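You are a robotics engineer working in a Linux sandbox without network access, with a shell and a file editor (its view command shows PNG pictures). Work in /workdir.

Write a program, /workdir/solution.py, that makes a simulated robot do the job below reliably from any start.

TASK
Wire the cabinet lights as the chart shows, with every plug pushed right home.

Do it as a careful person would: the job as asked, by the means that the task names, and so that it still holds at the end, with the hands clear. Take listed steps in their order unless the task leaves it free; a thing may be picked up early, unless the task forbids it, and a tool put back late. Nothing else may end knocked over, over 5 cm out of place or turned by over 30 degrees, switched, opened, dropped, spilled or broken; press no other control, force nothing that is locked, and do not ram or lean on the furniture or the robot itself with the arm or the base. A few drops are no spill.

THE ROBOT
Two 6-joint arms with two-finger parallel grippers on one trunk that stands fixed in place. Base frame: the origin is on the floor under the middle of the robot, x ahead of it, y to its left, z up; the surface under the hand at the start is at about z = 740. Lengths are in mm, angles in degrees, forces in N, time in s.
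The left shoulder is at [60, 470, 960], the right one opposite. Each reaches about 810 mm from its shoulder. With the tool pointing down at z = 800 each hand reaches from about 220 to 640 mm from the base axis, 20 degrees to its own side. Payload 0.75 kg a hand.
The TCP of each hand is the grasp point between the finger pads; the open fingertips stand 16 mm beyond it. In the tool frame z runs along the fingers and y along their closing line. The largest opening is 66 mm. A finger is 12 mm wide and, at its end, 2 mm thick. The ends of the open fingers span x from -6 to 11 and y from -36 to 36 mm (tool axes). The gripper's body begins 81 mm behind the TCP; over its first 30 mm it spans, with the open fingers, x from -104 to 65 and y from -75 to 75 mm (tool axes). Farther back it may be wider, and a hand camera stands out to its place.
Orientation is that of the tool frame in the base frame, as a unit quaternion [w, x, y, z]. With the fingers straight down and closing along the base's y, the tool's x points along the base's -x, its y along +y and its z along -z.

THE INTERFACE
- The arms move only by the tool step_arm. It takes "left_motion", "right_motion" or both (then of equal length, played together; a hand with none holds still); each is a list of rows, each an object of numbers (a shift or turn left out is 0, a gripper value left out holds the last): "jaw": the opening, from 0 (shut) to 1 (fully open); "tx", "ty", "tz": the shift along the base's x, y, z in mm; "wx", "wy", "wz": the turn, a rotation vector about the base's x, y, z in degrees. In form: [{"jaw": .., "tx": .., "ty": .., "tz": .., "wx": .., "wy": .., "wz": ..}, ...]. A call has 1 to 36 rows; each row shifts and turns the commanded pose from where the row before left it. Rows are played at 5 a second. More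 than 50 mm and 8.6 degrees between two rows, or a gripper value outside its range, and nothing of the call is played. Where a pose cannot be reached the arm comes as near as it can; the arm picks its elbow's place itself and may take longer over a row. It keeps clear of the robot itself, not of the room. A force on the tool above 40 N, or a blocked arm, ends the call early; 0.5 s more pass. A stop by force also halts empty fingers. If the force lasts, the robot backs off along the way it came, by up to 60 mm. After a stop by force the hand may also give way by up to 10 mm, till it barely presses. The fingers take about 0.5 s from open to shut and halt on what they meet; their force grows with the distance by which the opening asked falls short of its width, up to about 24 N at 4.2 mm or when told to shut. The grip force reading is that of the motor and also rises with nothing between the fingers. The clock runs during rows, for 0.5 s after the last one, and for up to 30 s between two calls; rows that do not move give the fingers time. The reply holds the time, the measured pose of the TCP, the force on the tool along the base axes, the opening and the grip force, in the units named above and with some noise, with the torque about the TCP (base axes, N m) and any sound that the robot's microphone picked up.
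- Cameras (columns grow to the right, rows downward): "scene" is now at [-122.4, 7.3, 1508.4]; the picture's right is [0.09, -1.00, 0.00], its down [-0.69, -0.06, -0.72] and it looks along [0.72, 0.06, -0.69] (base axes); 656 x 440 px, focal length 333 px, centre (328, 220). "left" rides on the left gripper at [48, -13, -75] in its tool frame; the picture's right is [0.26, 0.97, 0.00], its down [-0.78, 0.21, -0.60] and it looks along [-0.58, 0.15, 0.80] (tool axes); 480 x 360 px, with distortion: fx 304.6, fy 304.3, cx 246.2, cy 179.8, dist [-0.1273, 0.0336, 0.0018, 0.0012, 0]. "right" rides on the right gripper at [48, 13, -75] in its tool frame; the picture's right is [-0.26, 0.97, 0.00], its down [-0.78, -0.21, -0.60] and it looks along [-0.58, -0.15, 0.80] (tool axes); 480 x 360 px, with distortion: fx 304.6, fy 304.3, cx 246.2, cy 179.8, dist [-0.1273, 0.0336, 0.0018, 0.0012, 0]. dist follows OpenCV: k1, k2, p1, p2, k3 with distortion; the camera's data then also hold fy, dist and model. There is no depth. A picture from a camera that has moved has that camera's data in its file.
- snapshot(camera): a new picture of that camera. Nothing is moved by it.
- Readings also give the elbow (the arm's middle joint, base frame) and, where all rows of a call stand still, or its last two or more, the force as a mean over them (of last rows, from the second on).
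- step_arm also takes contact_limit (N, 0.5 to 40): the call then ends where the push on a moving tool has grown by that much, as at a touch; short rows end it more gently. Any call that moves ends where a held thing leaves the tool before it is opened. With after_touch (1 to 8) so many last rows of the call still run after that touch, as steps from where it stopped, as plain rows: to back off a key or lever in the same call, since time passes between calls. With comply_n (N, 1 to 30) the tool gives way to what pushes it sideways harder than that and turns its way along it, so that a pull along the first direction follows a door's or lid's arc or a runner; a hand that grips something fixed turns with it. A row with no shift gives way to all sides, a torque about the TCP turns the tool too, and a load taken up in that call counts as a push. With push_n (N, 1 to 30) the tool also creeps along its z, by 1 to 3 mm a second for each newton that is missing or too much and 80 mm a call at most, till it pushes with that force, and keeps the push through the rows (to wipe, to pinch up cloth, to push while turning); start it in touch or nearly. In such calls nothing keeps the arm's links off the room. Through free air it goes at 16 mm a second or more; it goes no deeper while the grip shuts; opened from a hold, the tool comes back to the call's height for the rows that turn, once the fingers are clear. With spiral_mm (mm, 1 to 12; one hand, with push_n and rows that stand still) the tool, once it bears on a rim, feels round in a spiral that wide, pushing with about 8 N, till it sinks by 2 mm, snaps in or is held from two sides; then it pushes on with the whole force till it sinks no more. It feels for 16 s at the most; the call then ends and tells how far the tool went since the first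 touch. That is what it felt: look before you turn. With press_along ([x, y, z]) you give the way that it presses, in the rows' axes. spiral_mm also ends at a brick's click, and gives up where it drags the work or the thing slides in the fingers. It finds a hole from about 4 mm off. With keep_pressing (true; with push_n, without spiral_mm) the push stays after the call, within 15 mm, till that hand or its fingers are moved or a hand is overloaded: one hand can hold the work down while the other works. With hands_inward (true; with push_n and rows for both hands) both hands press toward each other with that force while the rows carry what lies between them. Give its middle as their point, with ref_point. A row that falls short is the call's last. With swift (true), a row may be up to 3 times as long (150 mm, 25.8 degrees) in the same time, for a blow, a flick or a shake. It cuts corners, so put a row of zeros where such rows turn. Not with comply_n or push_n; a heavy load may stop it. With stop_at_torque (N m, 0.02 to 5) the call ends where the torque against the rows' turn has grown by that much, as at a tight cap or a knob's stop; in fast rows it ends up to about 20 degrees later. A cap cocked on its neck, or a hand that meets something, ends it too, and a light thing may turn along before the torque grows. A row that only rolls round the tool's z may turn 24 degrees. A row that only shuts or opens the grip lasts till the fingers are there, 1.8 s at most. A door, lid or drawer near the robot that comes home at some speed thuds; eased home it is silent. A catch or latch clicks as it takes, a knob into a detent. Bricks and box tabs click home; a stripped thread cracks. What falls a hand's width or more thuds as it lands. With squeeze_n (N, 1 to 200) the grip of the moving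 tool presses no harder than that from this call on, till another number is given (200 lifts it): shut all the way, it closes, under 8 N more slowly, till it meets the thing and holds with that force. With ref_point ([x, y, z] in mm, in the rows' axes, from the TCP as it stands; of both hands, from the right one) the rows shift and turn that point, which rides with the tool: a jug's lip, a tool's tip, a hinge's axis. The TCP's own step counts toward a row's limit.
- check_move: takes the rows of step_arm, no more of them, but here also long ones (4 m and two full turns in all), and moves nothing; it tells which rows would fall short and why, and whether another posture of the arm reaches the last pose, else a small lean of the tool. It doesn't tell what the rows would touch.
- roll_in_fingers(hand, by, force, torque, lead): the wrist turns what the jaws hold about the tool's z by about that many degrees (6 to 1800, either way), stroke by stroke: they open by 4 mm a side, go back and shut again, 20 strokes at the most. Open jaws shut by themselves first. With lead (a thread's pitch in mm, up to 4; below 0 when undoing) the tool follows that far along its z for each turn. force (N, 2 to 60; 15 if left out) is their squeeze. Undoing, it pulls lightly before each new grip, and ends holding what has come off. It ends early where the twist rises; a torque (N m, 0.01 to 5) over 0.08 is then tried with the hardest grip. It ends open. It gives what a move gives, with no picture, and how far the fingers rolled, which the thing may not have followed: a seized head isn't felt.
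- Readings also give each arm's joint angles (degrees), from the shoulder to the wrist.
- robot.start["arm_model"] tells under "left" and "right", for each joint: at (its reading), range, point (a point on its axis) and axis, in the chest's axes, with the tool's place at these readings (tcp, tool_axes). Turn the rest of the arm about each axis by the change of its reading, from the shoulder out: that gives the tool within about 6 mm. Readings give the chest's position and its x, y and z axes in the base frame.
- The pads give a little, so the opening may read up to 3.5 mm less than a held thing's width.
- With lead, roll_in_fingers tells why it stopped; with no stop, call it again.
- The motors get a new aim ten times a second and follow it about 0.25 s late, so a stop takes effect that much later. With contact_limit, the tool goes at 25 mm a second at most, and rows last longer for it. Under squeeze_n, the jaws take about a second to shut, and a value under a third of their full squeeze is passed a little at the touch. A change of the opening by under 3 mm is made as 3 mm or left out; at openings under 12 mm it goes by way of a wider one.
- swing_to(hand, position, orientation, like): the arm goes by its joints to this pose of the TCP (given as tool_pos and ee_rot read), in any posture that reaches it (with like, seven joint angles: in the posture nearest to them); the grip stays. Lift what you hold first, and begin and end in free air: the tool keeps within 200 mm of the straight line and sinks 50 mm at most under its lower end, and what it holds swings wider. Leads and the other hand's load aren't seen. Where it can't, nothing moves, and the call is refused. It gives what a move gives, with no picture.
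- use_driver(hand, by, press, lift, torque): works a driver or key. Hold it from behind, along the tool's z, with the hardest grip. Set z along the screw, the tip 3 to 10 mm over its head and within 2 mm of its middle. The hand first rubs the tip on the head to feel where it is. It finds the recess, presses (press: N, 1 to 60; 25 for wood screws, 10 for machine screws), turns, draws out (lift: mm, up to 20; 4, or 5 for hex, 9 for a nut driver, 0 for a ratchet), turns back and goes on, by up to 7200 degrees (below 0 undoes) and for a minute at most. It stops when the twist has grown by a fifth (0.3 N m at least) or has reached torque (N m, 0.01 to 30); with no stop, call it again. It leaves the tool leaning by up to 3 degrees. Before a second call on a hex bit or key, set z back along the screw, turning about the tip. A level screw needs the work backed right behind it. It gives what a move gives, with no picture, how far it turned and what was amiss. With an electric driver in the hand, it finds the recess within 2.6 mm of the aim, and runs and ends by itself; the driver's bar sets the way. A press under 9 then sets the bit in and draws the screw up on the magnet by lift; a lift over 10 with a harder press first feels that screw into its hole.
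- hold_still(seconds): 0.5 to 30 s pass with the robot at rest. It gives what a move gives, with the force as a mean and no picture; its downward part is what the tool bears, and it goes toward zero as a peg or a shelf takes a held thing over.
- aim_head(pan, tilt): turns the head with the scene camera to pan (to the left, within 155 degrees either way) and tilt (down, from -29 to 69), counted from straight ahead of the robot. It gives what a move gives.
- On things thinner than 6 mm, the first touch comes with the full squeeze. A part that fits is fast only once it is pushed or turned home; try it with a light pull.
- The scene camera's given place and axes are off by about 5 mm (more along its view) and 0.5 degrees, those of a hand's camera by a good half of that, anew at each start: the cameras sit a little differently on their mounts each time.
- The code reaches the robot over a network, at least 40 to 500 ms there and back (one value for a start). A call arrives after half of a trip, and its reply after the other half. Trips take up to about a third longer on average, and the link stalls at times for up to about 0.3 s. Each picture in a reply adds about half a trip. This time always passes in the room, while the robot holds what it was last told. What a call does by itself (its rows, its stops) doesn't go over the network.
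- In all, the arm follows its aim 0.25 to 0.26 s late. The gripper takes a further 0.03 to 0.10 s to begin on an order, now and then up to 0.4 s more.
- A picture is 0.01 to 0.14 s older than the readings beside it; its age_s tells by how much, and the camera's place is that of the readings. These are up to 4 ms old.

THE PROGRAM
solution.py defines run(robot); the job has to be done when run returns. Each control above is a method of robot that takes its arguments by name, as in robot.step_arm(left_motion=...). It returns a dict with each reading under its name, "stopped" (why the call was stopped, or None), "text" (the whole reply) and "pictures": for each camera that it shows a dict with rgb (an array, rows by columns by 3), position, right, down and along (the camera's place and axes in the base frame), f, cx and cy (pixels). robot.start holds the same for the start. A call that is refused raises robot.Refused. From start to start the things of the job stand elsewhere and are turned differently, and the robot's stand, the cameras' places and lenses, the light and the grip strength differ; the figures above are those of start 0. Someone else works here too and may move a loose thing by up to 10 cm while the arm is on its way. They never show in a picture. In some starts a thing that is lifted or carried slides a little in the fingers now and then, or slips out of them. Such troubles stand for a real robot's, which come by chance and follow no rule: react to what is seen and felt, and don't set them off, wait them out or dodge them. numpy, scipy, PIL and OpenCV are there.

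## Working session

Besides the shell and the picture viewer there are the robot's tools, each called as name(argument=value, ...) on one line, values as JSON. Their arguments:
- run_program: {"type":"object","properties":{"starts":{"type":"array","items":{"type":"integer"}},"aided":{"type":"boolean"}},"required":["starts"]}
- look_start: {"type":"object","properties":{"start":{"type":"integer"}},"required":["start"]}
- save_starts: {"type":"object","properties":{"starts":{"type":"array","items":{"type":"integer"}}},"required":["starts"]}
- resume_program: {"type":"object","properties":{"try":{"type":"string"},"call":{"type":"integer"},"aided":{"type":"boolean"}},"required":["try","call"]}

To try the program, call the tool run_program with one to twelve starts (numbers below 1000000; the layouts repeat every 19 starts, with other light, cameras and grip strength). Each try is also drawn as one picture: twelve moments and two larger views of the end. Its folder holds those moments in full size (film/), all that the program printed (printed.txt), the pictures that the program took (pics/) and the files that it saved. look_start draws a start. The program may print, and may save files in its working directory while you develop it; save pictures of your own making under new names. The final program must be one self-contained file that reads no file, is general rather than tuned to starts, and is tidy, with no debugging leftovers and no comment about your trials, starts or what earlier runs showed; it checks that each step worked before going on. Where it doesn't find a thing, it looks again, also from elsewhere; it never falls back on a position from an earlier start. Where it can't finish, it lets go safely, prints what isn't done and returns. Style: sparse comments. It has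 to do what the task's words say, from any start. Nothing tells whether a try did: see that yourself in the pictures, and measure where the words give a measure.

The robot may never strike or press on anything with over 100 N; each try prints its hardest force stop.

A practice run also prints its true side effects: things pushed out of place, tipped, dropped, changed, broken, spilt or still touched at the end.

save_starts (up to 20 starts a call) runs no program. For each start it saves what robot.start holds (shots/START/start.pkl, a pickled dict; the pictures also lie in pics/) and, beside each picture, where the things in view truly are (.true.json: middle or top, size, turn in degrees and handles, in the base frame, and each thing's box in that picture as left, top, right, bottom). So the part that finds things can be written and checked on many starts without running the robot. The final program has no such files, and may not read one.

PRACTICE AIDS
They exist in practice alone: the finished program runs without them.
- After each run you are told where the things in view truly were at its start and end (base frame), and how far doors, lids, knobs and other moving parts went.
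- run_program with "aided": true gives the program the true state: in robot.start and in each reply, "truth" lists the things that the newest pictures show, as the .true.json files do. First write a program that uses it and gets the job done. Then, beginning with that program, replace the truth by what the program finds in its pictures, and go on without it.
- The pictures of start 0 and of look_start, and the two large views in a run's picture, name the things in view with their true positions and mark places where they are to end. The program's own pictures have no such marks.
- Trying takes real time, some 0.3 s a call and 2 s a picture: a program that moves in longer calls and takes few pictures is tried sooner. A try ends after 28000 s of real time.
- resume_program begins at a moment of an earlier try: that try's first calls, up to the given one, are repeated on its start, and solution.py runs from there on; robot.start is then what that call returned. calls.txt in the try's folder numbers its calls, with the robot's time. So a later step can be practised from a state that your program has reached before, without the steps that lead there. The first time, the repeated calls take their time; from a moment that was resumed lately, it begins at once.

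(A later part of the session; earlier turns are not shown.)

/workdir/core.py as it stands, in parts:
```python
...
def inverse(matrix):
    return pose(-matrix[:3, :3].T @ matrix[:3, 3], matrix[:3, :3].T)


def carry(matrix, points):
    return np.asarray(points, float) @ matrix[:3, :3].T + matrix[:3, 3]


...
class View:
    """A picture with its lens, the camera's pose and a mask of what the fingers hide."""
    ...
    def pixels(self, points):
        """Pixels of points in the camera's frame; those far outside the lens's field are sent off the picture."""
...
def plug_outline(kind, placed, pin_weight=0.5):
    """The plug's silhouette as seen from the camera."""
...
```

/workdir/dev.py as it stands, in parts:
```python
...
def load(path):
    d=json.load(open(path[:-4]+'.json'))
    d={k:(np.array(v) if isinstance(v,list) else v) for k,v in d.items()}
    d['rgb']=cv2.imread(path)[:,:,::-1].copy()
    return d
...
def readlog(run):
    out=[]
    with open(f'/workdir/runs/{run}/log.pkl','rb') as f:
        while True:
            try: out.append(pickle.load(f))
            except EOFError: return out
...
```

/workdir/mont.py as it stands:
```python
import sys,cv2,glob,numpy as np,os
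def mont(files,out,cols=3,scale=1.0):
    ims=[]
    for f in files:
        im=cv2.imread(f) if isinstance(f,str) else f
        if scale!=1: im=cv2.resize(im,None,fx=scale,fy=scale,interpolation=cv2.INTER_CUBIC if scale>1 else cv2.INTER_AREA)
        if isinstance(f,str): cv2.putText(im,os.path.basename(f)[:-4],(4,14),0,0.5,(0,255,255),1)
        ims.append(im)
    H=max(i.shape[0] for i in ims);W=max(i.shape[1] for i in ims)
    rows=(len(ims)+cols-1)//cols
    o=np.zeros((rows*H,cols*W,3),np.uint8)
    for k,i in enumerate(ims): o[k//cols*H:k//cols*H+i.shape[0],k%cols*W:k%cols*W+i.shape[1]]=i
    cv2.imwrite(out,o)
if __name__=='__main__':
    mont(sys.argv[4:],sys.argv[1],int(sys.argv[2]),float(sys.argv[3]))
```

```bash
cd /workdir; cat > y1.py <<'E'
import pickle,cv2,numpy as np,sys
from dev import readlog
from mont import mont
L=readlog(sys.argv[1]);ims=[]
x0,x1,y0,y1,s=map(int,sys.argv[2].split(','))
for n in map(int,sys.argv[3:]):
    name,k,o=L[n]
    im=list(o['pictures'].values())[0]['rgb'][:,:,::-1][y0:y1,x0:x1]
    im=cv2.resize(im,None,fx=s,fy=s,interpolation=cv2.INTER_CUBIC);cv2.putText(im,str(n),(4,14),0,0.5,(0,255,255),1);ims.append(im)
mont(ims,'v/a.png',3 if (x1-x0)*s<=520 else 2)
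E
python3 y1.py 007_start0 150,320,90,230,3 41 45 47 75 78 162
```

```text
(no output)
```

View /workdir/v/a.png

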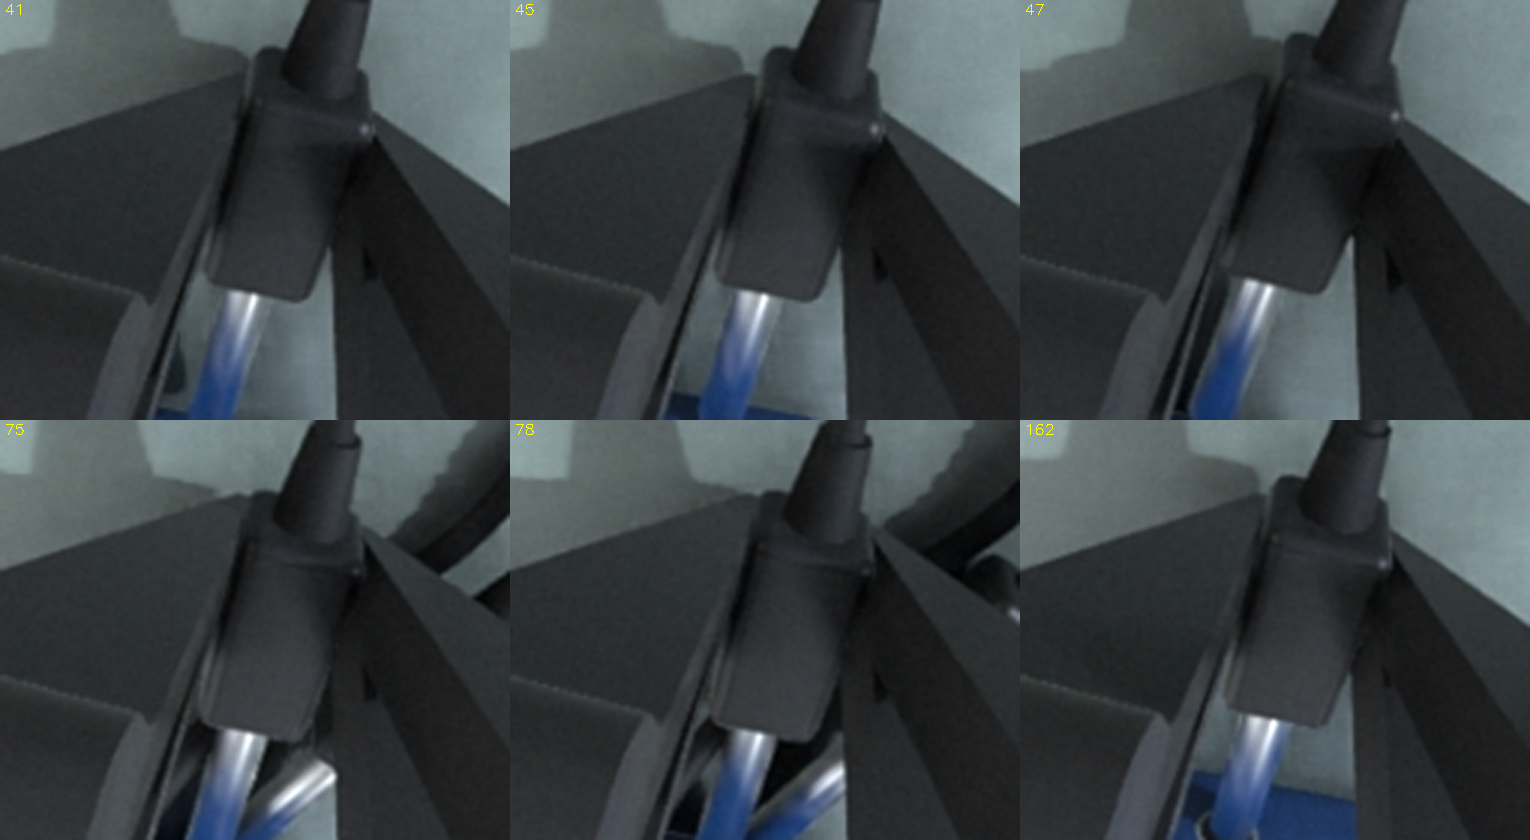

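```bash
cd /workdir; python3 y1.py 007_start0 165,265,190,290,5 41 45 47 75 78 162
```

```text
(no output)
```

View /workdir/v/a.png

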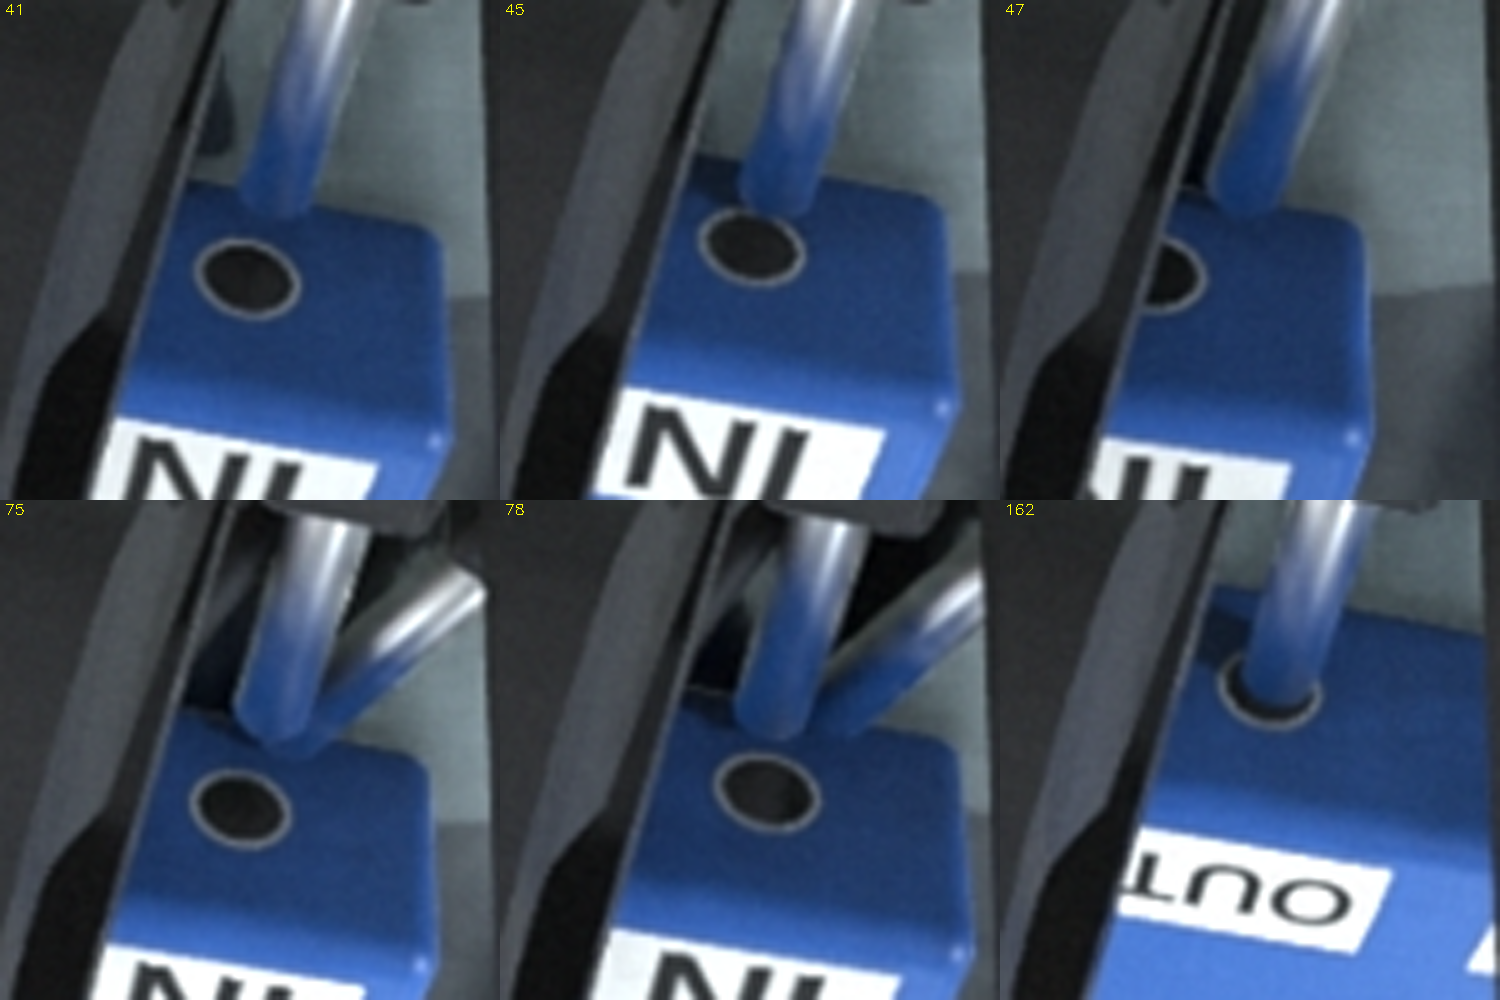

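```bash
cd /workdir; cat > vw.py <<'E'
import pickle,numpy as np,cv2
from core import *
np.set_printoptions(precision=2,suppress=True,linewidth=200)
def views(run):
    out=[]
    with open(f'/workdir/runs/{run}/views.pkl','rb') as f:
        while True:
            try: n,kind,what,d=pickle.load(f)
            except EOFError: return out
            v=View.__new__(View);v.__dict__.update(d);out.append((n,kind,what,v))
def ready(v):
    v.rgb=v.rgb.astype(np.float32);v.clear=v.clear.astype(np.float32);return v
def overlay(v,kind,P,box=None,s=4,label=''):
    T=inverse(v.camera)@P
    U=v.pixels(carry(T,plug_outline(kind,T).point))
    if box is None:
        c=(U.min(0)+U.max(0))/2;box=(int(np.clip(c[0]-45,0,390)),int(np.clip(c[1]-95,0,170)),90,190)
    x0,y0,w,h=box
    im=cv2.resize(v.rgb[y0:y0+h,x0:x0+w,::-1].astype(np.uint8),None,fx=s,fy=s,interpolation=cv2.INTER_CUBIC)
    for u in U: cv2.circle(im,tuple((((u-[x0,y0])*s+.5*(s-1))*16).astype(int)),16,(0,0,255),-1,cv2.LINE_AA,4)
    cv2.putText(im,label,(4,14),0,0.5,(0,255,255),1)
    return im
E
cat > y2.py <<'E'
from vw import *
from mont import mont
V=views('007_start0');ims=[];done=set()
for n,kind,w,v in V:
    if np.ndim(w)==2 and n in (12,15,20,22,31,45,147,162) and n not in done:
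        done.add(n);ims.append(overlay(ready(v),kind,w,label=str(n)))
mont(ims,'v/a.png',4)
from dev import readlog
L=readlog('007_start0')
for t in L[0][2]['truth']:
    if 'plug' in t['name']: print(t)
E
python3 y2.py; grep -n 'fit\|fix' runs/007_start0/trace.txt | head -50
```

```text
{'name': 'black plug', 'centre': [562.0, 390.0, 764.0], 'size': [13.0, 13.0, 66.0], 'yaw': -90.0, 'tilt': 90, 'foot_top_z': [758.0, 771.0]}
{'name': 'black plug', 'centre': [562.0, 310.0, 764.0], 'size': [13.0, 13.0, 66.0], 'yaw': -90.0, 'tilt': 90, 'foot_top_z': [758.0, 771.0]}
{'name': 'black plug', 'centre': [562.0, 245.0, 764.0], 'size': [13.0, 13.0, 66.0], 'yaw': -90.0, 'tilt': 90, 'foot_top_z': [758.0, 771.0]}
{'name': 'black plug', 'centre': [562.0, 165.0, 764.0], 'size': [13.0, 13.0, 66.0], 'yaw': -90.0, 'tilt': 90, 'foot_top_z': [758.0, 771.0]}
{'name': 'white plug', 'centre': [554.0, 100.0, 764.0], 'size': [13.0, 13.0, 50.0], 'yaw': -90.0, 'tilt': 90, 'foot_top_z': [758.0, 771.0]}
{'name': 'white plug', 'centre': [554.0, 20.0, 764.0], 'size': [13.0, 13.0, 50.0], 'yaw': -90.0, 'tilt': 90, 'foot_top_z': [758.0, 771.0]}
{'name': 'white plug', 'centre': [554.0, -45.0, 764.0], 'size': [13.0, 13.0, 50.0], 'yaw': -90.0, 'tilt': 90, 'foot_top_z': [758.0, 771.0]}
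{'name': 'white plug', 'centre': [554.0, -125.0, 764.0], 'size': [13.0, 13.0, 50.0], 'yaw': -90.0, 'tilt': 90, 'foot_top_z': [758.0, 771.0]}
{'name': 'white plug', 'centre': [554.0, -190.0, 764.0], 'size': [13.0, 13.0, 50.0], 'yaw': -90.0, 'tilt': 90, 'foot_top_z': [758.0, 771.0]}
{'name': 'white plug', 'centre': [554.0, -270.0, 764.0], 'size': [13.0, 13.0, 50.0], 'yaw': -90.0, 'tilt': 90, 'foot_top_z': [758.0, 771.0]}
1:[4 10]     fix right True [14.3 -7.9 -1.9 -2.1 -0.5  2.9]
2:[7 16]     fix left True [15.9 -4.5 -1.2  2.2  1.4  2.3]
3:[9 19]     fix left True [-1.3 -0.2 -0.7 -0.2  0.1 -0. ]
6:[11 24]     fit [ 7.6  2.7 -6.5  0.   0.   1.1] 0.64
8:[15 28]     fit [ 3.7  1.2 -6.8  0.   0.  -0.2] 0.88
11:[20 36]     fit [ 2.9  0.8 -4.5  0.1  0.1 -0.6] 0.68
13:[22 42]     fit [-0.  -0.1 -0.1  0.   0.2 -0.3] 0.73
14:[22 42]     fit [ 0.1 -0.  -0.3  0.   0.2 -0.4] 0.76
15:[22 42]     fix left True [-1.9 -0.7 -0.4  0.1 -0.3  0. ]
19:[28 52]     fix right True [-3.1 -1.5  0.   0.2 -0.1 -0.1]
22:[31 57]     fit [ 0.1  0.1  0.2 -0.   0.1 -0.1] 0.75
23:[31 57]     fit [ 0.   0.   0.5  0.   1.4 -0.1] 0.71
24:[31 57]     fix left True [-0.3  1.2 -0.8 -0.2 -0.3 -0.3]
26:[33 59]     fit [-0.   0.   0.1 -0.  -0.1  0. ] 0.77
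27:[33 59]     fit [-0.1 -0.   0.1 -0.  -2.2 -0.1] 0.73
28:[33 59]     fix left True [ 0.2 -1.2 -0.3  0.  -0.1 -0. ]
30:[35 61]     fit [-0. -0.  0.  0. -0. -0.] 0.79
31:[35 61]     fit [-0.1 -0.   0.1  0.  -2.1 -0.2] 0.75
32:[35 61]     fix left True [ 0.1  0.1 -0.1  0.   0.  -0. ]
34:[37 62]     fit [ 0.  -0.   0.  -0.   0.1 -0.1] 0.77
35:[37 62]     fit [ 0.   0.  -0.  -0.   0.7 -0.1] 0.75
36:[37 62]     fix left True [-0.  -0.1  0.2 -0.  -0.1 -0. ]
38:[39 64]     fit [ 0.   0.1 -0.1 -0.   0.2  0.1] 0.86
39:[39 64]     fit [ 0.   0.1  0.  -0.   0.9  0.1] 0.84
40:[39 64]     fix left True [-0.2 -0.  -0.3  0.   0.1  0. ]
42:[41 66]     fit [ 0.  0.  0.  0. -0.  0.] 0.83
43:[41 66]     fit [ 0.1  0.  -0.1  0.  -0.2  0. ] 0.86
44:[41 66]     fix left True [ 0.  0. -0.  0.  0.  0.]
47:[45 71]     fit [-0. -0. -0.  0.  0.  0.] 0.91
48:[45 71]     fit [-0.3 -0.1  0.3 -0.  -2.8 -0.2] 0.86
49:[45 71]     fix left True [ 0.2 -0.1  0.2  0.  -0.  -0. ]
52:[47 84]     fit [-1.1  0.6  0.2 -0.   0.2 -0.2] 0.24
53:[47 84]     fit [-2.   0.1  2.   0.2  7.3 -0.3] 0.48
54:[47 84]     fix left True [-0.2 -0.3 -0.1 -0.  -0.  -0. ]
60:[54 99]     fix left True [0.1 1.2 0.5 0.  0.  0.4]
63:[56 104]     fit [ 5.1  2.3 -6.6  0.   0.   0.8] 0.62
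65:[60 109]     fit [ 3.3  1.2 -6.8  0.   0.   0.1] 0.92
68:[64 115]     fit [ 2.1  0.8 -4.1  0.   0.  -0.1] 0.85
70:[66 120]     fit [ 0.   0.  -0.2  0.   0.2 -0.2] 0.70
71:[66 120]     fit [ 0.4  0.1 -1.   0.  -2.1 -0.5] 0.72
72:[66 120]     fix left True [-0.5 -0.5 -1.2 -0.   0.2 -0.1]
76:[70 128]     fix right True [-1.1 -0.2  0.2 -0.  -0.2  0.1]
79:[73 134]     fit [ 0.1 -0.  -0.1 -0.   0.2 -0.2] 0.55
80:[73 134]     fit [ 0.4  0.1 -0.9  0.   4.8  0.1] 0.60
81:[73 134]     fix left True [-0.1 -0.1 -0.3  0.2 -0.2 -0.2]
83:[75 135]     fit [ 0.1 -0.   0.2  0.  -0.1 -0.1] 0.57
84:[75 135]     fit [-0.1 -0.1  1.1  0.  -0.6 -0.3] 0.57
85:[75 135]     fix left True [ 0.3 -0.3 -0.9  0.  -0.  -0. ]
88:[78 140]     fit [-0.1  0.1 -0.2 -0.   0.3 -0.1] 0.54
89:[78 140]     fit [ 0.   0.1 -0.4 -0.   1.3 -0. ] 0.57
```

View /workdir/v/a.png

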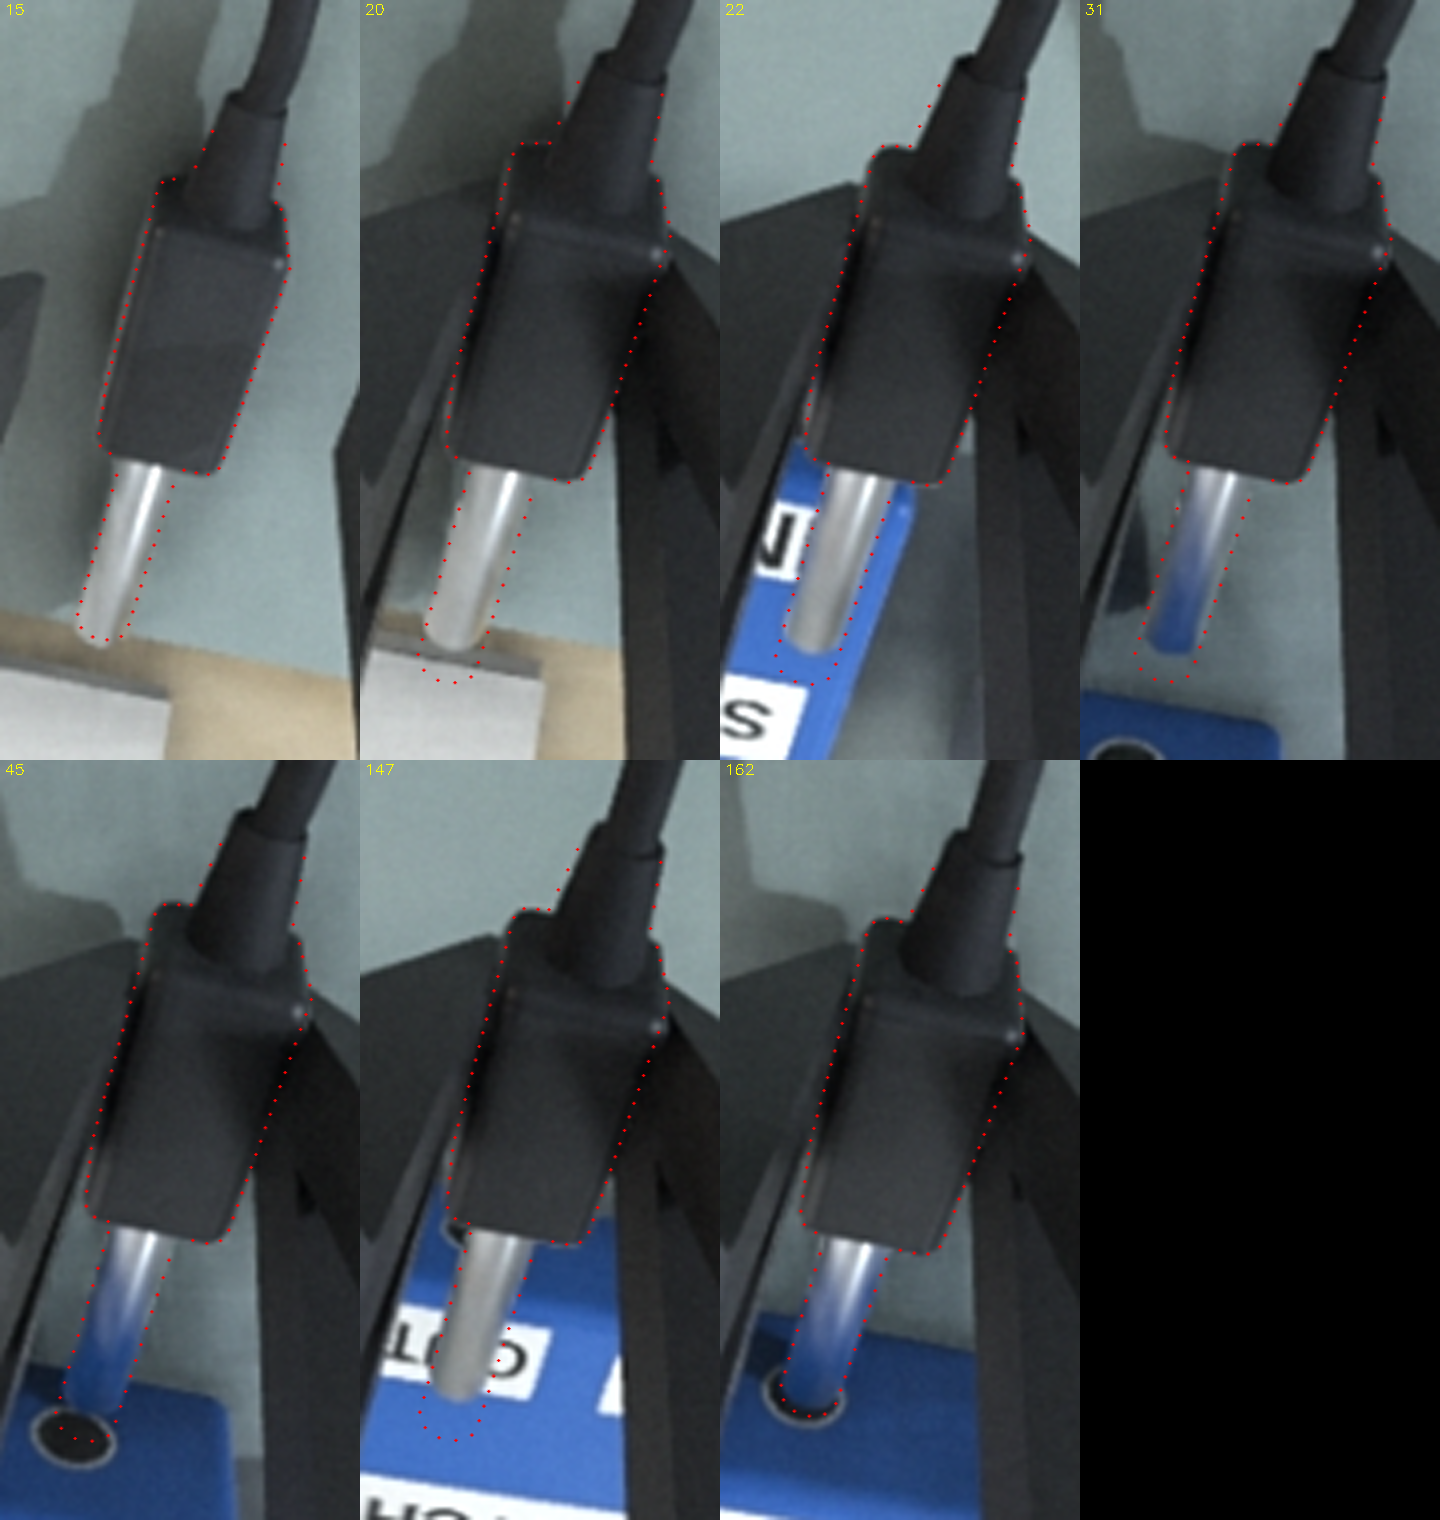

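```bash
cd /workdir; cat > y3.py <<'E'
import sys,numpy as np
from dev import readlog
import re
run=sys.argv[1]
L=readlog(run)
b=[x for x in L[0][2]['truth'] if x['name']=='light panel'][0]['centre'];org=np.array([b[0]-63,b[1]+10,758.])
for n,(name,k,o) in enumerate(L):
    if name=='step_arm':
        h='left' if 'left_motion' in k else 'right';last=(h,o)
    if name=='snapshot' and n>2 and k['camera']==last[0] and last[1][last[0]+'_opening']<30 and last[1][last[0]+'_opening']>5:
        p=np.array(last[1][last[0]+'_tool_pos'])
        T=[t for t in o['truth'] if 'plug' in t['name']]
        if not T: continue
        t=min(T,key=lambda t:np.linalg.norm(np.array(t['centre'])-p))
        print(n,last[0][0],last[1][last[0]+'_opening'],t['name'][0],np.array(t['centre'])-org,t['yaw'],t['tilt'],np.array(t['foot_top_z'])-758)
E
python3 y3.py 007_start0 | head -70
```

```text
15 l 27.9 b [222. 240.   6.] -90.0 90 [ 0. 13.]
20 l 12.1 b [222. 239.   7.] -90.0 90 [ 0. 13.]
22 l 12.1 b [-38. 175.  63.] -89.0 83 [53. 74.]
33 l 12.1 b [-39. 170.  13.] -89.0 82 [ 2. 24.]
35 l 12.1 b [-38. 172.  12.] -89.0 82 [ 1. 23.]
37 l 12.1 b [-37. 173.  10.] -89.0 81 [-1. 22.]
39 l 12.1 b [-35. 172.  11.] -89.0 82 [ 0. 22.]
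41 l 12.1 b [-35. 172.  11.] -89.0 82 [ 0. 22.]
45 l 12.1 b [-33. 173.  12.] -89.0 82 [ 1. 23.]
47 l 12.4 b [-33. 181.   8.] -94.0 82 [-4. 19.]
60 l 28.5 b [222. 175.   6.] -90.0 90 [ 0. 13.]
64 l 12.1 b [222. 174.   7.] -90.0 90 [ 0. 13.]
66 l 12.1 b [-40. 171.  64.] -90.0 83 [53. 74.]
75 l 12.1 b [-38. 173.  13.] -89.0 82 [ 2. 23.]
78 l 12.1 b [-33. 171.  10.] -89.0 81 [-2. 21.]
80 l 12.4 b [-27. 170.  20.] -85.0 76 [ 5. 35.]
102 l 27.9 b [105. 259.  13.] -98.0 71 [-5. 31.]
107 l 11.8 b [105. 255.  14.] -101.0 72 [-3. 31.]
117 l 27.6 b [104. 254.  13.] -103.0 71 [-5. 30.]
121 l 11.8 b [104. 254.  13.] -105.0 71 [-4. 30.]
140 l 27.6 b [130.  80.   7.] -23.0 86 [-2. 16.]
145 l 12.1 b [129.  78.   7.] -11.0 86 [-2. 15.]
147 l 12.1 b [-42. 135.  60.] -3.0 80 [48. 72.]
157 l 12.1 b [-40. 138.  14.] 8.0 87 [ 6. 22.]
159 l 12.1 b [-38. 139.  13.] 8.0 87 [ 5. 21.]
162 l 12.1 b [-31. 139.  13.] 4.0 87 [ 5. 22.]
164 l 12.1 b [-23. 140.  15.] -3.0 85 [ 6. 24.]
167 l 12.1 b [ -2. 139.  13.] -74.0 90 [ 6. 20.]
184 l 27.9 b [104. 253.  13.] -109.0 71 [-5. 31.]
188 l 11.8 b [104. 250.  13.] -110.0 72 [-3. 30.]
198 l 27.9 b [104. 250.  13.] -112.0 71 [-5. 31.]
202 l 12.1 b [105. 250.  13.] -113.0 71 [-4. 30.]
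215 l 27.9 w [214.  31.   6.] -90.0 90 [ 0. 13.]
222 l 12.1 w [214.  28.   7.] -90.0 90 [ 0. 13.]
224 l 12.1 w [-37.  60.  52.] -90.0 73 [38. 65.]
232 l 12.1 w [-31.  62.  11.] -89.0 78 [ 0. 23.]
234 l 12.1 w [-28.  61.  12.] -89.0 78 [ 1. 24.]
237 l 12.1 w [-24.  60.  10.] -89.0 77 [-2. 22.]
239 l 12.1 w [-24.  49.  15.] -88.0 76 [ 3. 28.]
265 l 27.9 w [-24.  47.  12.] -75.0 99 [-1. 25.]
276 l 27.9 w [-24.  47.  12.] -75.0 99 [-1. 25.]
285 r 27.9 w [ 214. -194.    6.] -90.0 90 [ 0. 13.]
289 r 12.1 w [ 215. -196.    7.] -90.0 90 [ 0. 13.]
291 r 11.8 w [ -32. -207.   57.] -90.0 83 [47. 67.]
300 r 11.8 w [ -33. -209.   11.] -91.0 82 [ 1. 21.]
302 r 11.8 w [ -32. -211.   11.] -91.0 82 [ 1. 21.]
304 r 11.8 w [ -27. -209.   14.] -91.0 82 [ 4. 24.]
306 r 11.8 w [ -25. -208.   13.] -90.0 82 [ 3. 23.]
308 r 11.8 w [ -28. -208.   13.] -90.0 82 [ 3. 23.]
311 r 11.8 w [ -24. -207.   12.] -91.0 81 [ 1. 22.]
313 r 12.1 w [ -24. -210.   10.] -91.0 83 [ 1. 20.]
326 r 27.6 w [ 161. -135.    7.] -65.0 90 [ 0. 13.]
332 r 12.1 w [ 161. -134.    7.] -65.0 90 [ 0. 13.]
334 r 12.1 w [-32. -92.  55.] -90.0 85 [46. 64.]
345 r 12.1 w [-33. -92.   9.] -90.0 92 [ 1. 16.]
347 r 12.1 w [-28. -91.  13.] -90.0 93 [ 5. 21.]
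349 r 12.1 w [-27. -91.  12.] -90.0 92 [ 4. 19.]
352 r 12.1 w [-17. -91.  12.] -90.0 92 [ 5. 20.]
354 r 12.1 w [-11. -91.  13.] -90.0 91 [ 6. 20.]
368 r 27.9 w [ -24. -183.   10.] 33.0 69 [-5. 25.]
374 r 12.1 w [ -20. -181.   10.] 33.0 71 [-5. 24.]
387 r 27.9 w [ 214. -260.    6.] -90.0 90 [ 0. 13.]
392 r 12.1 w [ 215. -259.    7.] -90.0 90 [ 0. 13.]
394 r 12.1 w [ -31. -207.   59.] -90.0 84 [49. 68.]
404 r 12.1 w [ -32. -209.   15.] -90.0 83 [ 5. 24.]
406 r 12.1 w [ -29. -210.   10.] -90.0 91 [ 3. 17.]
408 r 12.1 w [ -28. -210.   11.] -90.0 90 [ 5. 18.]
410 r 12.1 w [ -26. -208.   13.] -90.0 91 [ 6. 20.]
412 r 12.1 w [ -28. -209.   13.] -90.0 90 [ 6. 19.]
415 r 12.1 w [ -16. -209.   13.] -90.0 90 [ 6. 20.]
```

```bash
cd /workdir; cat > y4.py <<'E'
from vw import *
from dev import readlog
import pickle
out=[]
for run in ('007_start0','007_start9'):
    L=readlog(run);V=views(run)
    b=[x for x in L[0][2]['truth'] if x['name']=='light panel'][0]['centre'];org=np.array([b[0]-63,b[1]+10,758.])
    fixes={}
    for l in open(f'runs/{run}/trace.txt'):
        if ' fix ' in l and 'True' in l: fixes[int(l[1:].split()[0])]=l
    done=set()
    for n,kind,w,v in V:
        if n in done or L[n][0]!='snapshot': continue
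        done.add(n)
        side=L[n][1]['camera']
        k=n
        while L[k][0]!='step_arm': k-=1
        o=L[k][2]
        out.append(dict(run=run,n=n,kind=kind,what=w,view=v,truth=[dict(t,centre=np.array(t['centre'])-org) for t in L[n][2]['truth'] if 'plug' in t['name']],opening=o[side+'_opening'],side=side,fixed=n in fixes))
pickle.dump(out,open('set7.pkl','wb'));print(len(out))
E
python3 y4.py; grep -v '^\[[0-9 ]*\]     \(fit\|fix\|settle\)' runs/007_start9/trace.txt | grep -v 'look True\|release done\|recover done\|connect TROUBLE' | cut -c1-200 | head -120
```

```text
260
[9 19] plugs 0.0 [212.6 239.9   6.5] -1 0.94 79 [1]; [212.8 320.1   6.5] 0 0.91 79 [0];
[9 19] FIND ('black', ['driver OUT', 'switch IN'], None) [212.6 239.9   6.5] -1 switch IN
[16 32]    press left 3 [602.9, 265.0, 776.1] [-2.95, 0.71, 6.49] [0.2, -0.09, 0.07]
[18 34] grasp left 4 11.8 scale 0.962 [ 0.6  0.1 10.1] err [0.7 4.4 0.9]
[23 45] carry_over done
[27 55]    press right 20 [326.4, -1.3, 770.3] [2.01, -2.35, 16.02] [-0.03, 0.31, 0.12]
[27 55] hold_panel done
[41 70]    press left 7 [359.8, 196.5, 784.2] [-11.84, 6.99, 1.74] [-0.12, -0.29, 0.13]
[42 70] enter done
[43 74]    press left 14 [369.1, 195.8, 782.7] [-19.15, 8.31, 4.28] [-0.2, -0.35, 0.17]
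[44 78]    press left 19 [379.7, 195.6, 782.3] [-24.84, 8.43, 5.24] [-0.21, -0.25, 0.14] heard: snap
[45 78] push_home done
[48 86] connect done
[50 88] plugs 0.0 [212.2 174.7   6.5] -1 0.95 64 []; [102.7 261.2   6.5] 6 0.82 19 [];
[50 88] FIND ('black', ['driver OUT'], 'switch IN') [212.2 174.7   6.5] -1 driver OUT
[57 101]    press left 3 [601.5, 200.5, 775.7] [0.32, 0.3, 6.81] [0.17, 0.04, 0.03]
[59 103] grasp TROUBLE no plug shows between the fingers
[65 112] plugs 0.0 [212.   94.8   6.5] -1 0.94 10 []; [212.7 176.    6.5] -0 0.94 55 []; [104.2 264.9   6.5] 3 0.62 25 [];
[65 112] FIND ('black', ['driver OUT'], 'switch IN') [212.7 176.    6.5] -0 driver OUT
[77 133]    press left 3 [603.6, 201.6, 775.5] [0.12, 0.41, 6.22] [0.29, 0.36, 0.03]
[79 135] grasp TROUBLE no plug shows between the fingers
[85 144] plugs 0.0 [212.5  94.7   6.5] -0 0.95 9 []; [213.6 176.6   6.5] -0 0.91 56 []; [104.1 264.8   6.5] 4 0.62 25 [];
[85 144] FIND ('black', ['driver OUT'], 'switch IN') [213.6 176.6   6.5] -0 driver OUT
[92 157]    press left 3 [602.1, 203.1, 775.8] [-1.38, -0.02, 6.53] [0.05, 0.01, 0.04]
[94 160] grasp TROUBLE no plug shows between the fingers
[100 169] plugs 0.0 [213.6 177.8   6.5] -1 0.93 55 []; [212.9  94.5   6.5] -1 0.93 9 [];
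[100 169] FIND ('black', ['driver OUT'], 'switch IN') [213.6 177.8   6.5] -1 driver OUT
[107 182]    press left 3 [601.6, 203.6, 775.9] [0.5, 0.2, 6.75] [0.14, -0.02, 0.03]
[109 184] grasp left 10 11.8 scale 0.956 [-0.2  0.1 10.9] err [-2.3  2.4  3. ]
[115 196] carry_over done
[119 206]    press right 20 [326.3, 77.3, 769.9] [2.3, -1.35, 14.68] [-0.05, 0.25, 0.11]
[119 206] hold_panel done
[128 216]    press left 7 [349.6, 271.9, 783.7] [-14.22, 3.02, 3.78] [-0.08, -0.24, 0.08]
[130 234]    press left 10 [354.4, 272.9, 780.6] [-16.03, -0.12, 2.67] [-0.11, 0.01, -0.16] the left tool went since the first touch: [3.6, 1.9, -3.8]
[131 234] enter TROUBLE the pin does not find the hole
[138 251] plugs 0.0 [113.4 152.5   6.5] -16 0.67 18 [];
[138 251] FIND ('black', ['switch OUT', 'splitter IN'], None) [113.4 152.5   6.5] -16 switch OUT
[140 255] grasp TROUBLE the plug is not where it was
[144 264] plugs 0.0
[144 264] plugs 24.6
[144 264] plugs -18.0
[146 270] plugs 0.0 [113.7 151.5   6.5] -15 0.62 79 [];
[146 270] FIND ('black', ['switch OUT', 'splitter IN'], None) [113.7 151.5   6.5] -15 switch OUT
[148 275] grasp TROUBLE the plug is not where it was
[152 284] plugs 0.0 [114.4 151.6   6.5] -15 0.53 56 [];
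[152 284] plugs 24.6
[152 284] plugs -18.0
[154 290] plugs 0.0 [113.2 151.6   6.5] -15 0.65 79 []; [-12.  172.1   6.5] -3 0.63 79 [2]; [ 98.  255.4   6.5] -15 0.51 12 [];
[154 290] FIND ('black', ['switch OUT', 'splitter IN'], None) [113.2 151.6   6.5] -15 switch OUT
[156 296] grasp TROUBLE the plug is not where it was
[160 305] plugs 0.0 [114.7 151.7   6.5] -15 0.54 17 [];
[160 305] plugs 24.6
[160 305] plugs -18.0
[162 310] plugs 0.0 [-12.  172.1   6.5] -3 0.63 79 []; [113.1 151.7   6.5] -15 0.60 79 [];
[162 310] FIND ('black', ['switch OUT', 'splitter IN'], None) [113.1 151.7   6.5] -15 switch OUT
[164 315] grasp TROUBLE the plug is not where it was
[168 325] plugs 0.0 [114.1 151.6   6.5] -16 0.56 50 [];
[168 325] plugs 24.6
[168 325] plugs -18.0
[170 330] plugs 0.0 [-11.9 171.9   6.5] -3 0.59 79 []; [113.4 151.8   6.5] -14 0.59 79 [];
[170 330] plugs 24.6
[170 330] plugs -18.0
[172 336] plugs 0.0
[172 336] plugs 24.6
[172 336] plugs -18.0
[174 343] plugs 0.0
[174 343] plugs 24.6
[174 343] plugs -18.0
[174 343] find TROUBLE no loose black plug is to be seen
[178 356] plugs 0.0 [210.1 -49.8   6.5] -1 0.83 29 []; [209.8  29.6   6.5] 1 0.80 74 [];
[178 356] FIND ('white', ['lamp A', 'splitter A'], None) [209.8  29.6   6.5] 1 lamp A
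[185 368]    press left 3 [592.0, 66.3, 769.1] [-6.85, 6.7, 6.61] [0.18, 0.14, 0.11]
[187 370] grasp TROUBLE no plug shows between the fingers
[187 370] bring_nearer TROUBLE no plug shows between the fingers
[193 385] plugs 0.0 [209.7 -49.3   6.5] -1 0.79 79 [1]; [210.   28.5   6.5] 1 0.76 64 [];
[193 385] FIND ('white', ['lamp A', 'splitter A'], None) [210.   28.5   6.5] 1 lamp A
[199 395]    press left 3 [594.5, 63.4, 769.5] [-10.39, 9.05, 5.79] [0.25, 0.18, 0.13]
[201 398] grasp TROUBLE no plug shows between the fingers
[201 398] bring_nearer TROUBLE no plug shows between the fingers
[207 412] plugs 0.0 [210.1 -49.4   6.5] -0 0.82 79 [1]; [211.1  26.6   6.5] 0 0.78 65 [];
[207 412] FIND ('white', ['lamp A', 'splitter A'], None) [211.1  26.6   6.5] 0 lamp A
[214 424]    press left 3 [594.1, 64.2, 769.3] [-3.31, 2.2, 5.82] [0.29, 0.21, 0.16]
[216 426] grasp TROUBLE no plug shows between the fingers
[216 426] bring_nearer TROUBLE no plug shows between the fingers
[222 440] plugs 0.0 [210.3 -49.6   6.5] -1 0.85 79 [1]; [211.8  27.7   6.5] -0 0.77 75 [];
[222 440] FIND ('white', ['lamp A', 'splitter A'], None) [211.8  27.7   6.5] -0 lamp A
[228 451]    press left 3 [597.2, 64.5, 769.2] [-9.39, 8.55, 5.79] [0.27, 0.21, 0.15]
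[230 454] grasp TROUBLE no plug shows between the fingers
[230 454] bring_nearer TROUBLE no plug shows between the fingers
[236 468] plugs 0.0 [212.2  27.4   6.5] -1 0.86 76 []; [210.  -49.6   6.5] -0 0.78 79 [0];
[236 468] FIND ('white', ['lamp A', 'splitter A'], None) [212.2  27.4   6.5] -1 lamp A
[242 478]    press left 3 [595.2, 62.2, 769.4] [-10.71, 10.12, 5.85] [0.2, 0.17, 0.1]
[244 481] grasp TROUBLE no plug shows between the fingers
[244 481] bring_nearer TROUBLE no plug shows between the fingers
[250 494] plugs 0.0 [ 210.3 -115.2    6.5] 1 0.82 79 [1]; [ 210.6 -194.8    6.5] -0 0.75 49 []; [ 210.6 -259.5    6.5] -2 0.75 54 [];
[250 494] FIND ('white', ['splitter B', 'lamp B'], None) [ 210.6 -194.8    6.5] -0 lamp B
[260 512]    press right 3 [602.2, -172.3, 775.2] [0.5, 0.82, 2.43] [-0.13, 0.25, -0.02]
[262 514] grasp TROUBLE no plug shows between the fingers
[268 524] plugs 0.0 [ 210.4 -259.5    6.5] -1 0.80 53 []; [ 210.7 -195.7    6.5] -1 0.79 56 []; [ 210.3 -115.1    6.5] 1 0.83 4 [];
[268 524] FIND ('white', ['splitter B', 'lamp B'], None) [ 210.3 -115.1    6.5] 1 splitter B
[275 537]    press right 3 [593.9, -92.7, 777.3] [-7.81, -6.43, 5.47] [0.11, 0.05, -0.02]
[277 539] grasp TROUBLE no plug shows between the fingers
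[277 539] bring_nearer TROUBLE no plug shows between the fingers
[283 553] plugs 0.0 [ 210.5 -259.4    6.5] -1 0.90 56 []; [ 210.8 -195.2    6.5] -2 0.84 79 [2]; [ 210.  -112.9    6.5] -0 0.78 79 [1]; [210.1 -50.3   6.5] 2 0.75 62 [];
[283 553] FIND ('white', ['splitter B', 'lamp B'], None) [ 210.8 -195.2    6.5] -2 lamp B
[295 574]    press right 3 [604.2, -174.9, 777.6] [3.38, 2.28, 0.24] [-0.11, 0.17, 0.0]
[297 576] grasp TROUBLE no plug shows between the fingers
[303 586] plugs 0.0 [ 210.7 -338.9    6.5] -2 0.95 6 []; [ 210.2 -259.5    6.5] -1 0.84 54 []; [ 210.5 -196.     6.5] -0 0.83 48 [];
[303 586] FIND ('white', ['splitter B', 'lamp B'], None) [ 210.5 -196.     6.5] -0 lamp B
[313 604]    press right 3 [600.4, -174.1, 775.1] [-9.27, -5.58, 4.91] [0.05, 0.2, 0.02]
[315 606] grasp right 10 11.8 scale 0.972 [-0.3 -0.4 11.3] err [-0.2  0.2  0.2]
[321 618] carry_over done
[325 628]    press left 20 [500.4, 42.0, 781.2] [4.67, 0.5, 14.79] [0.15, 0.26, -0.29]
[325 628] hold_panel done
[334 638]    press right 7 [365.2, -189.5, 779.9] [-14.06, -7.22, 3.67] [0.06, -0.11, -0.01]
[336 655]    press right 10 [367.1, -191.6, 776.9] [-16.19, -0.52, 1.78] [0.21, 0.17, 0.04] the right tool went since the first touch: [1.8, -1.7, -3.0]
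[337 655] enter TROUBLE the pin does not find the hole
[344 672] plugs 0.0 [ 141.3 -143.3    6.5] 19 0.88 18 []; [ 210.5 -259.7    6.5] -1 0.84 53 []; [ 211.  -339.3    6.5] -1 0.90 4 [];
[344 672] FIND ('white', ['splitter B', 'lamp B'], None) [ 141.3 -143.3    6.5] 19 splitter B
[355 690]    press right 3 [537.3, -119.7, 775.6] [-1.79, -1.13, 0.83] [-0.09, 0.21, 0.0]
```

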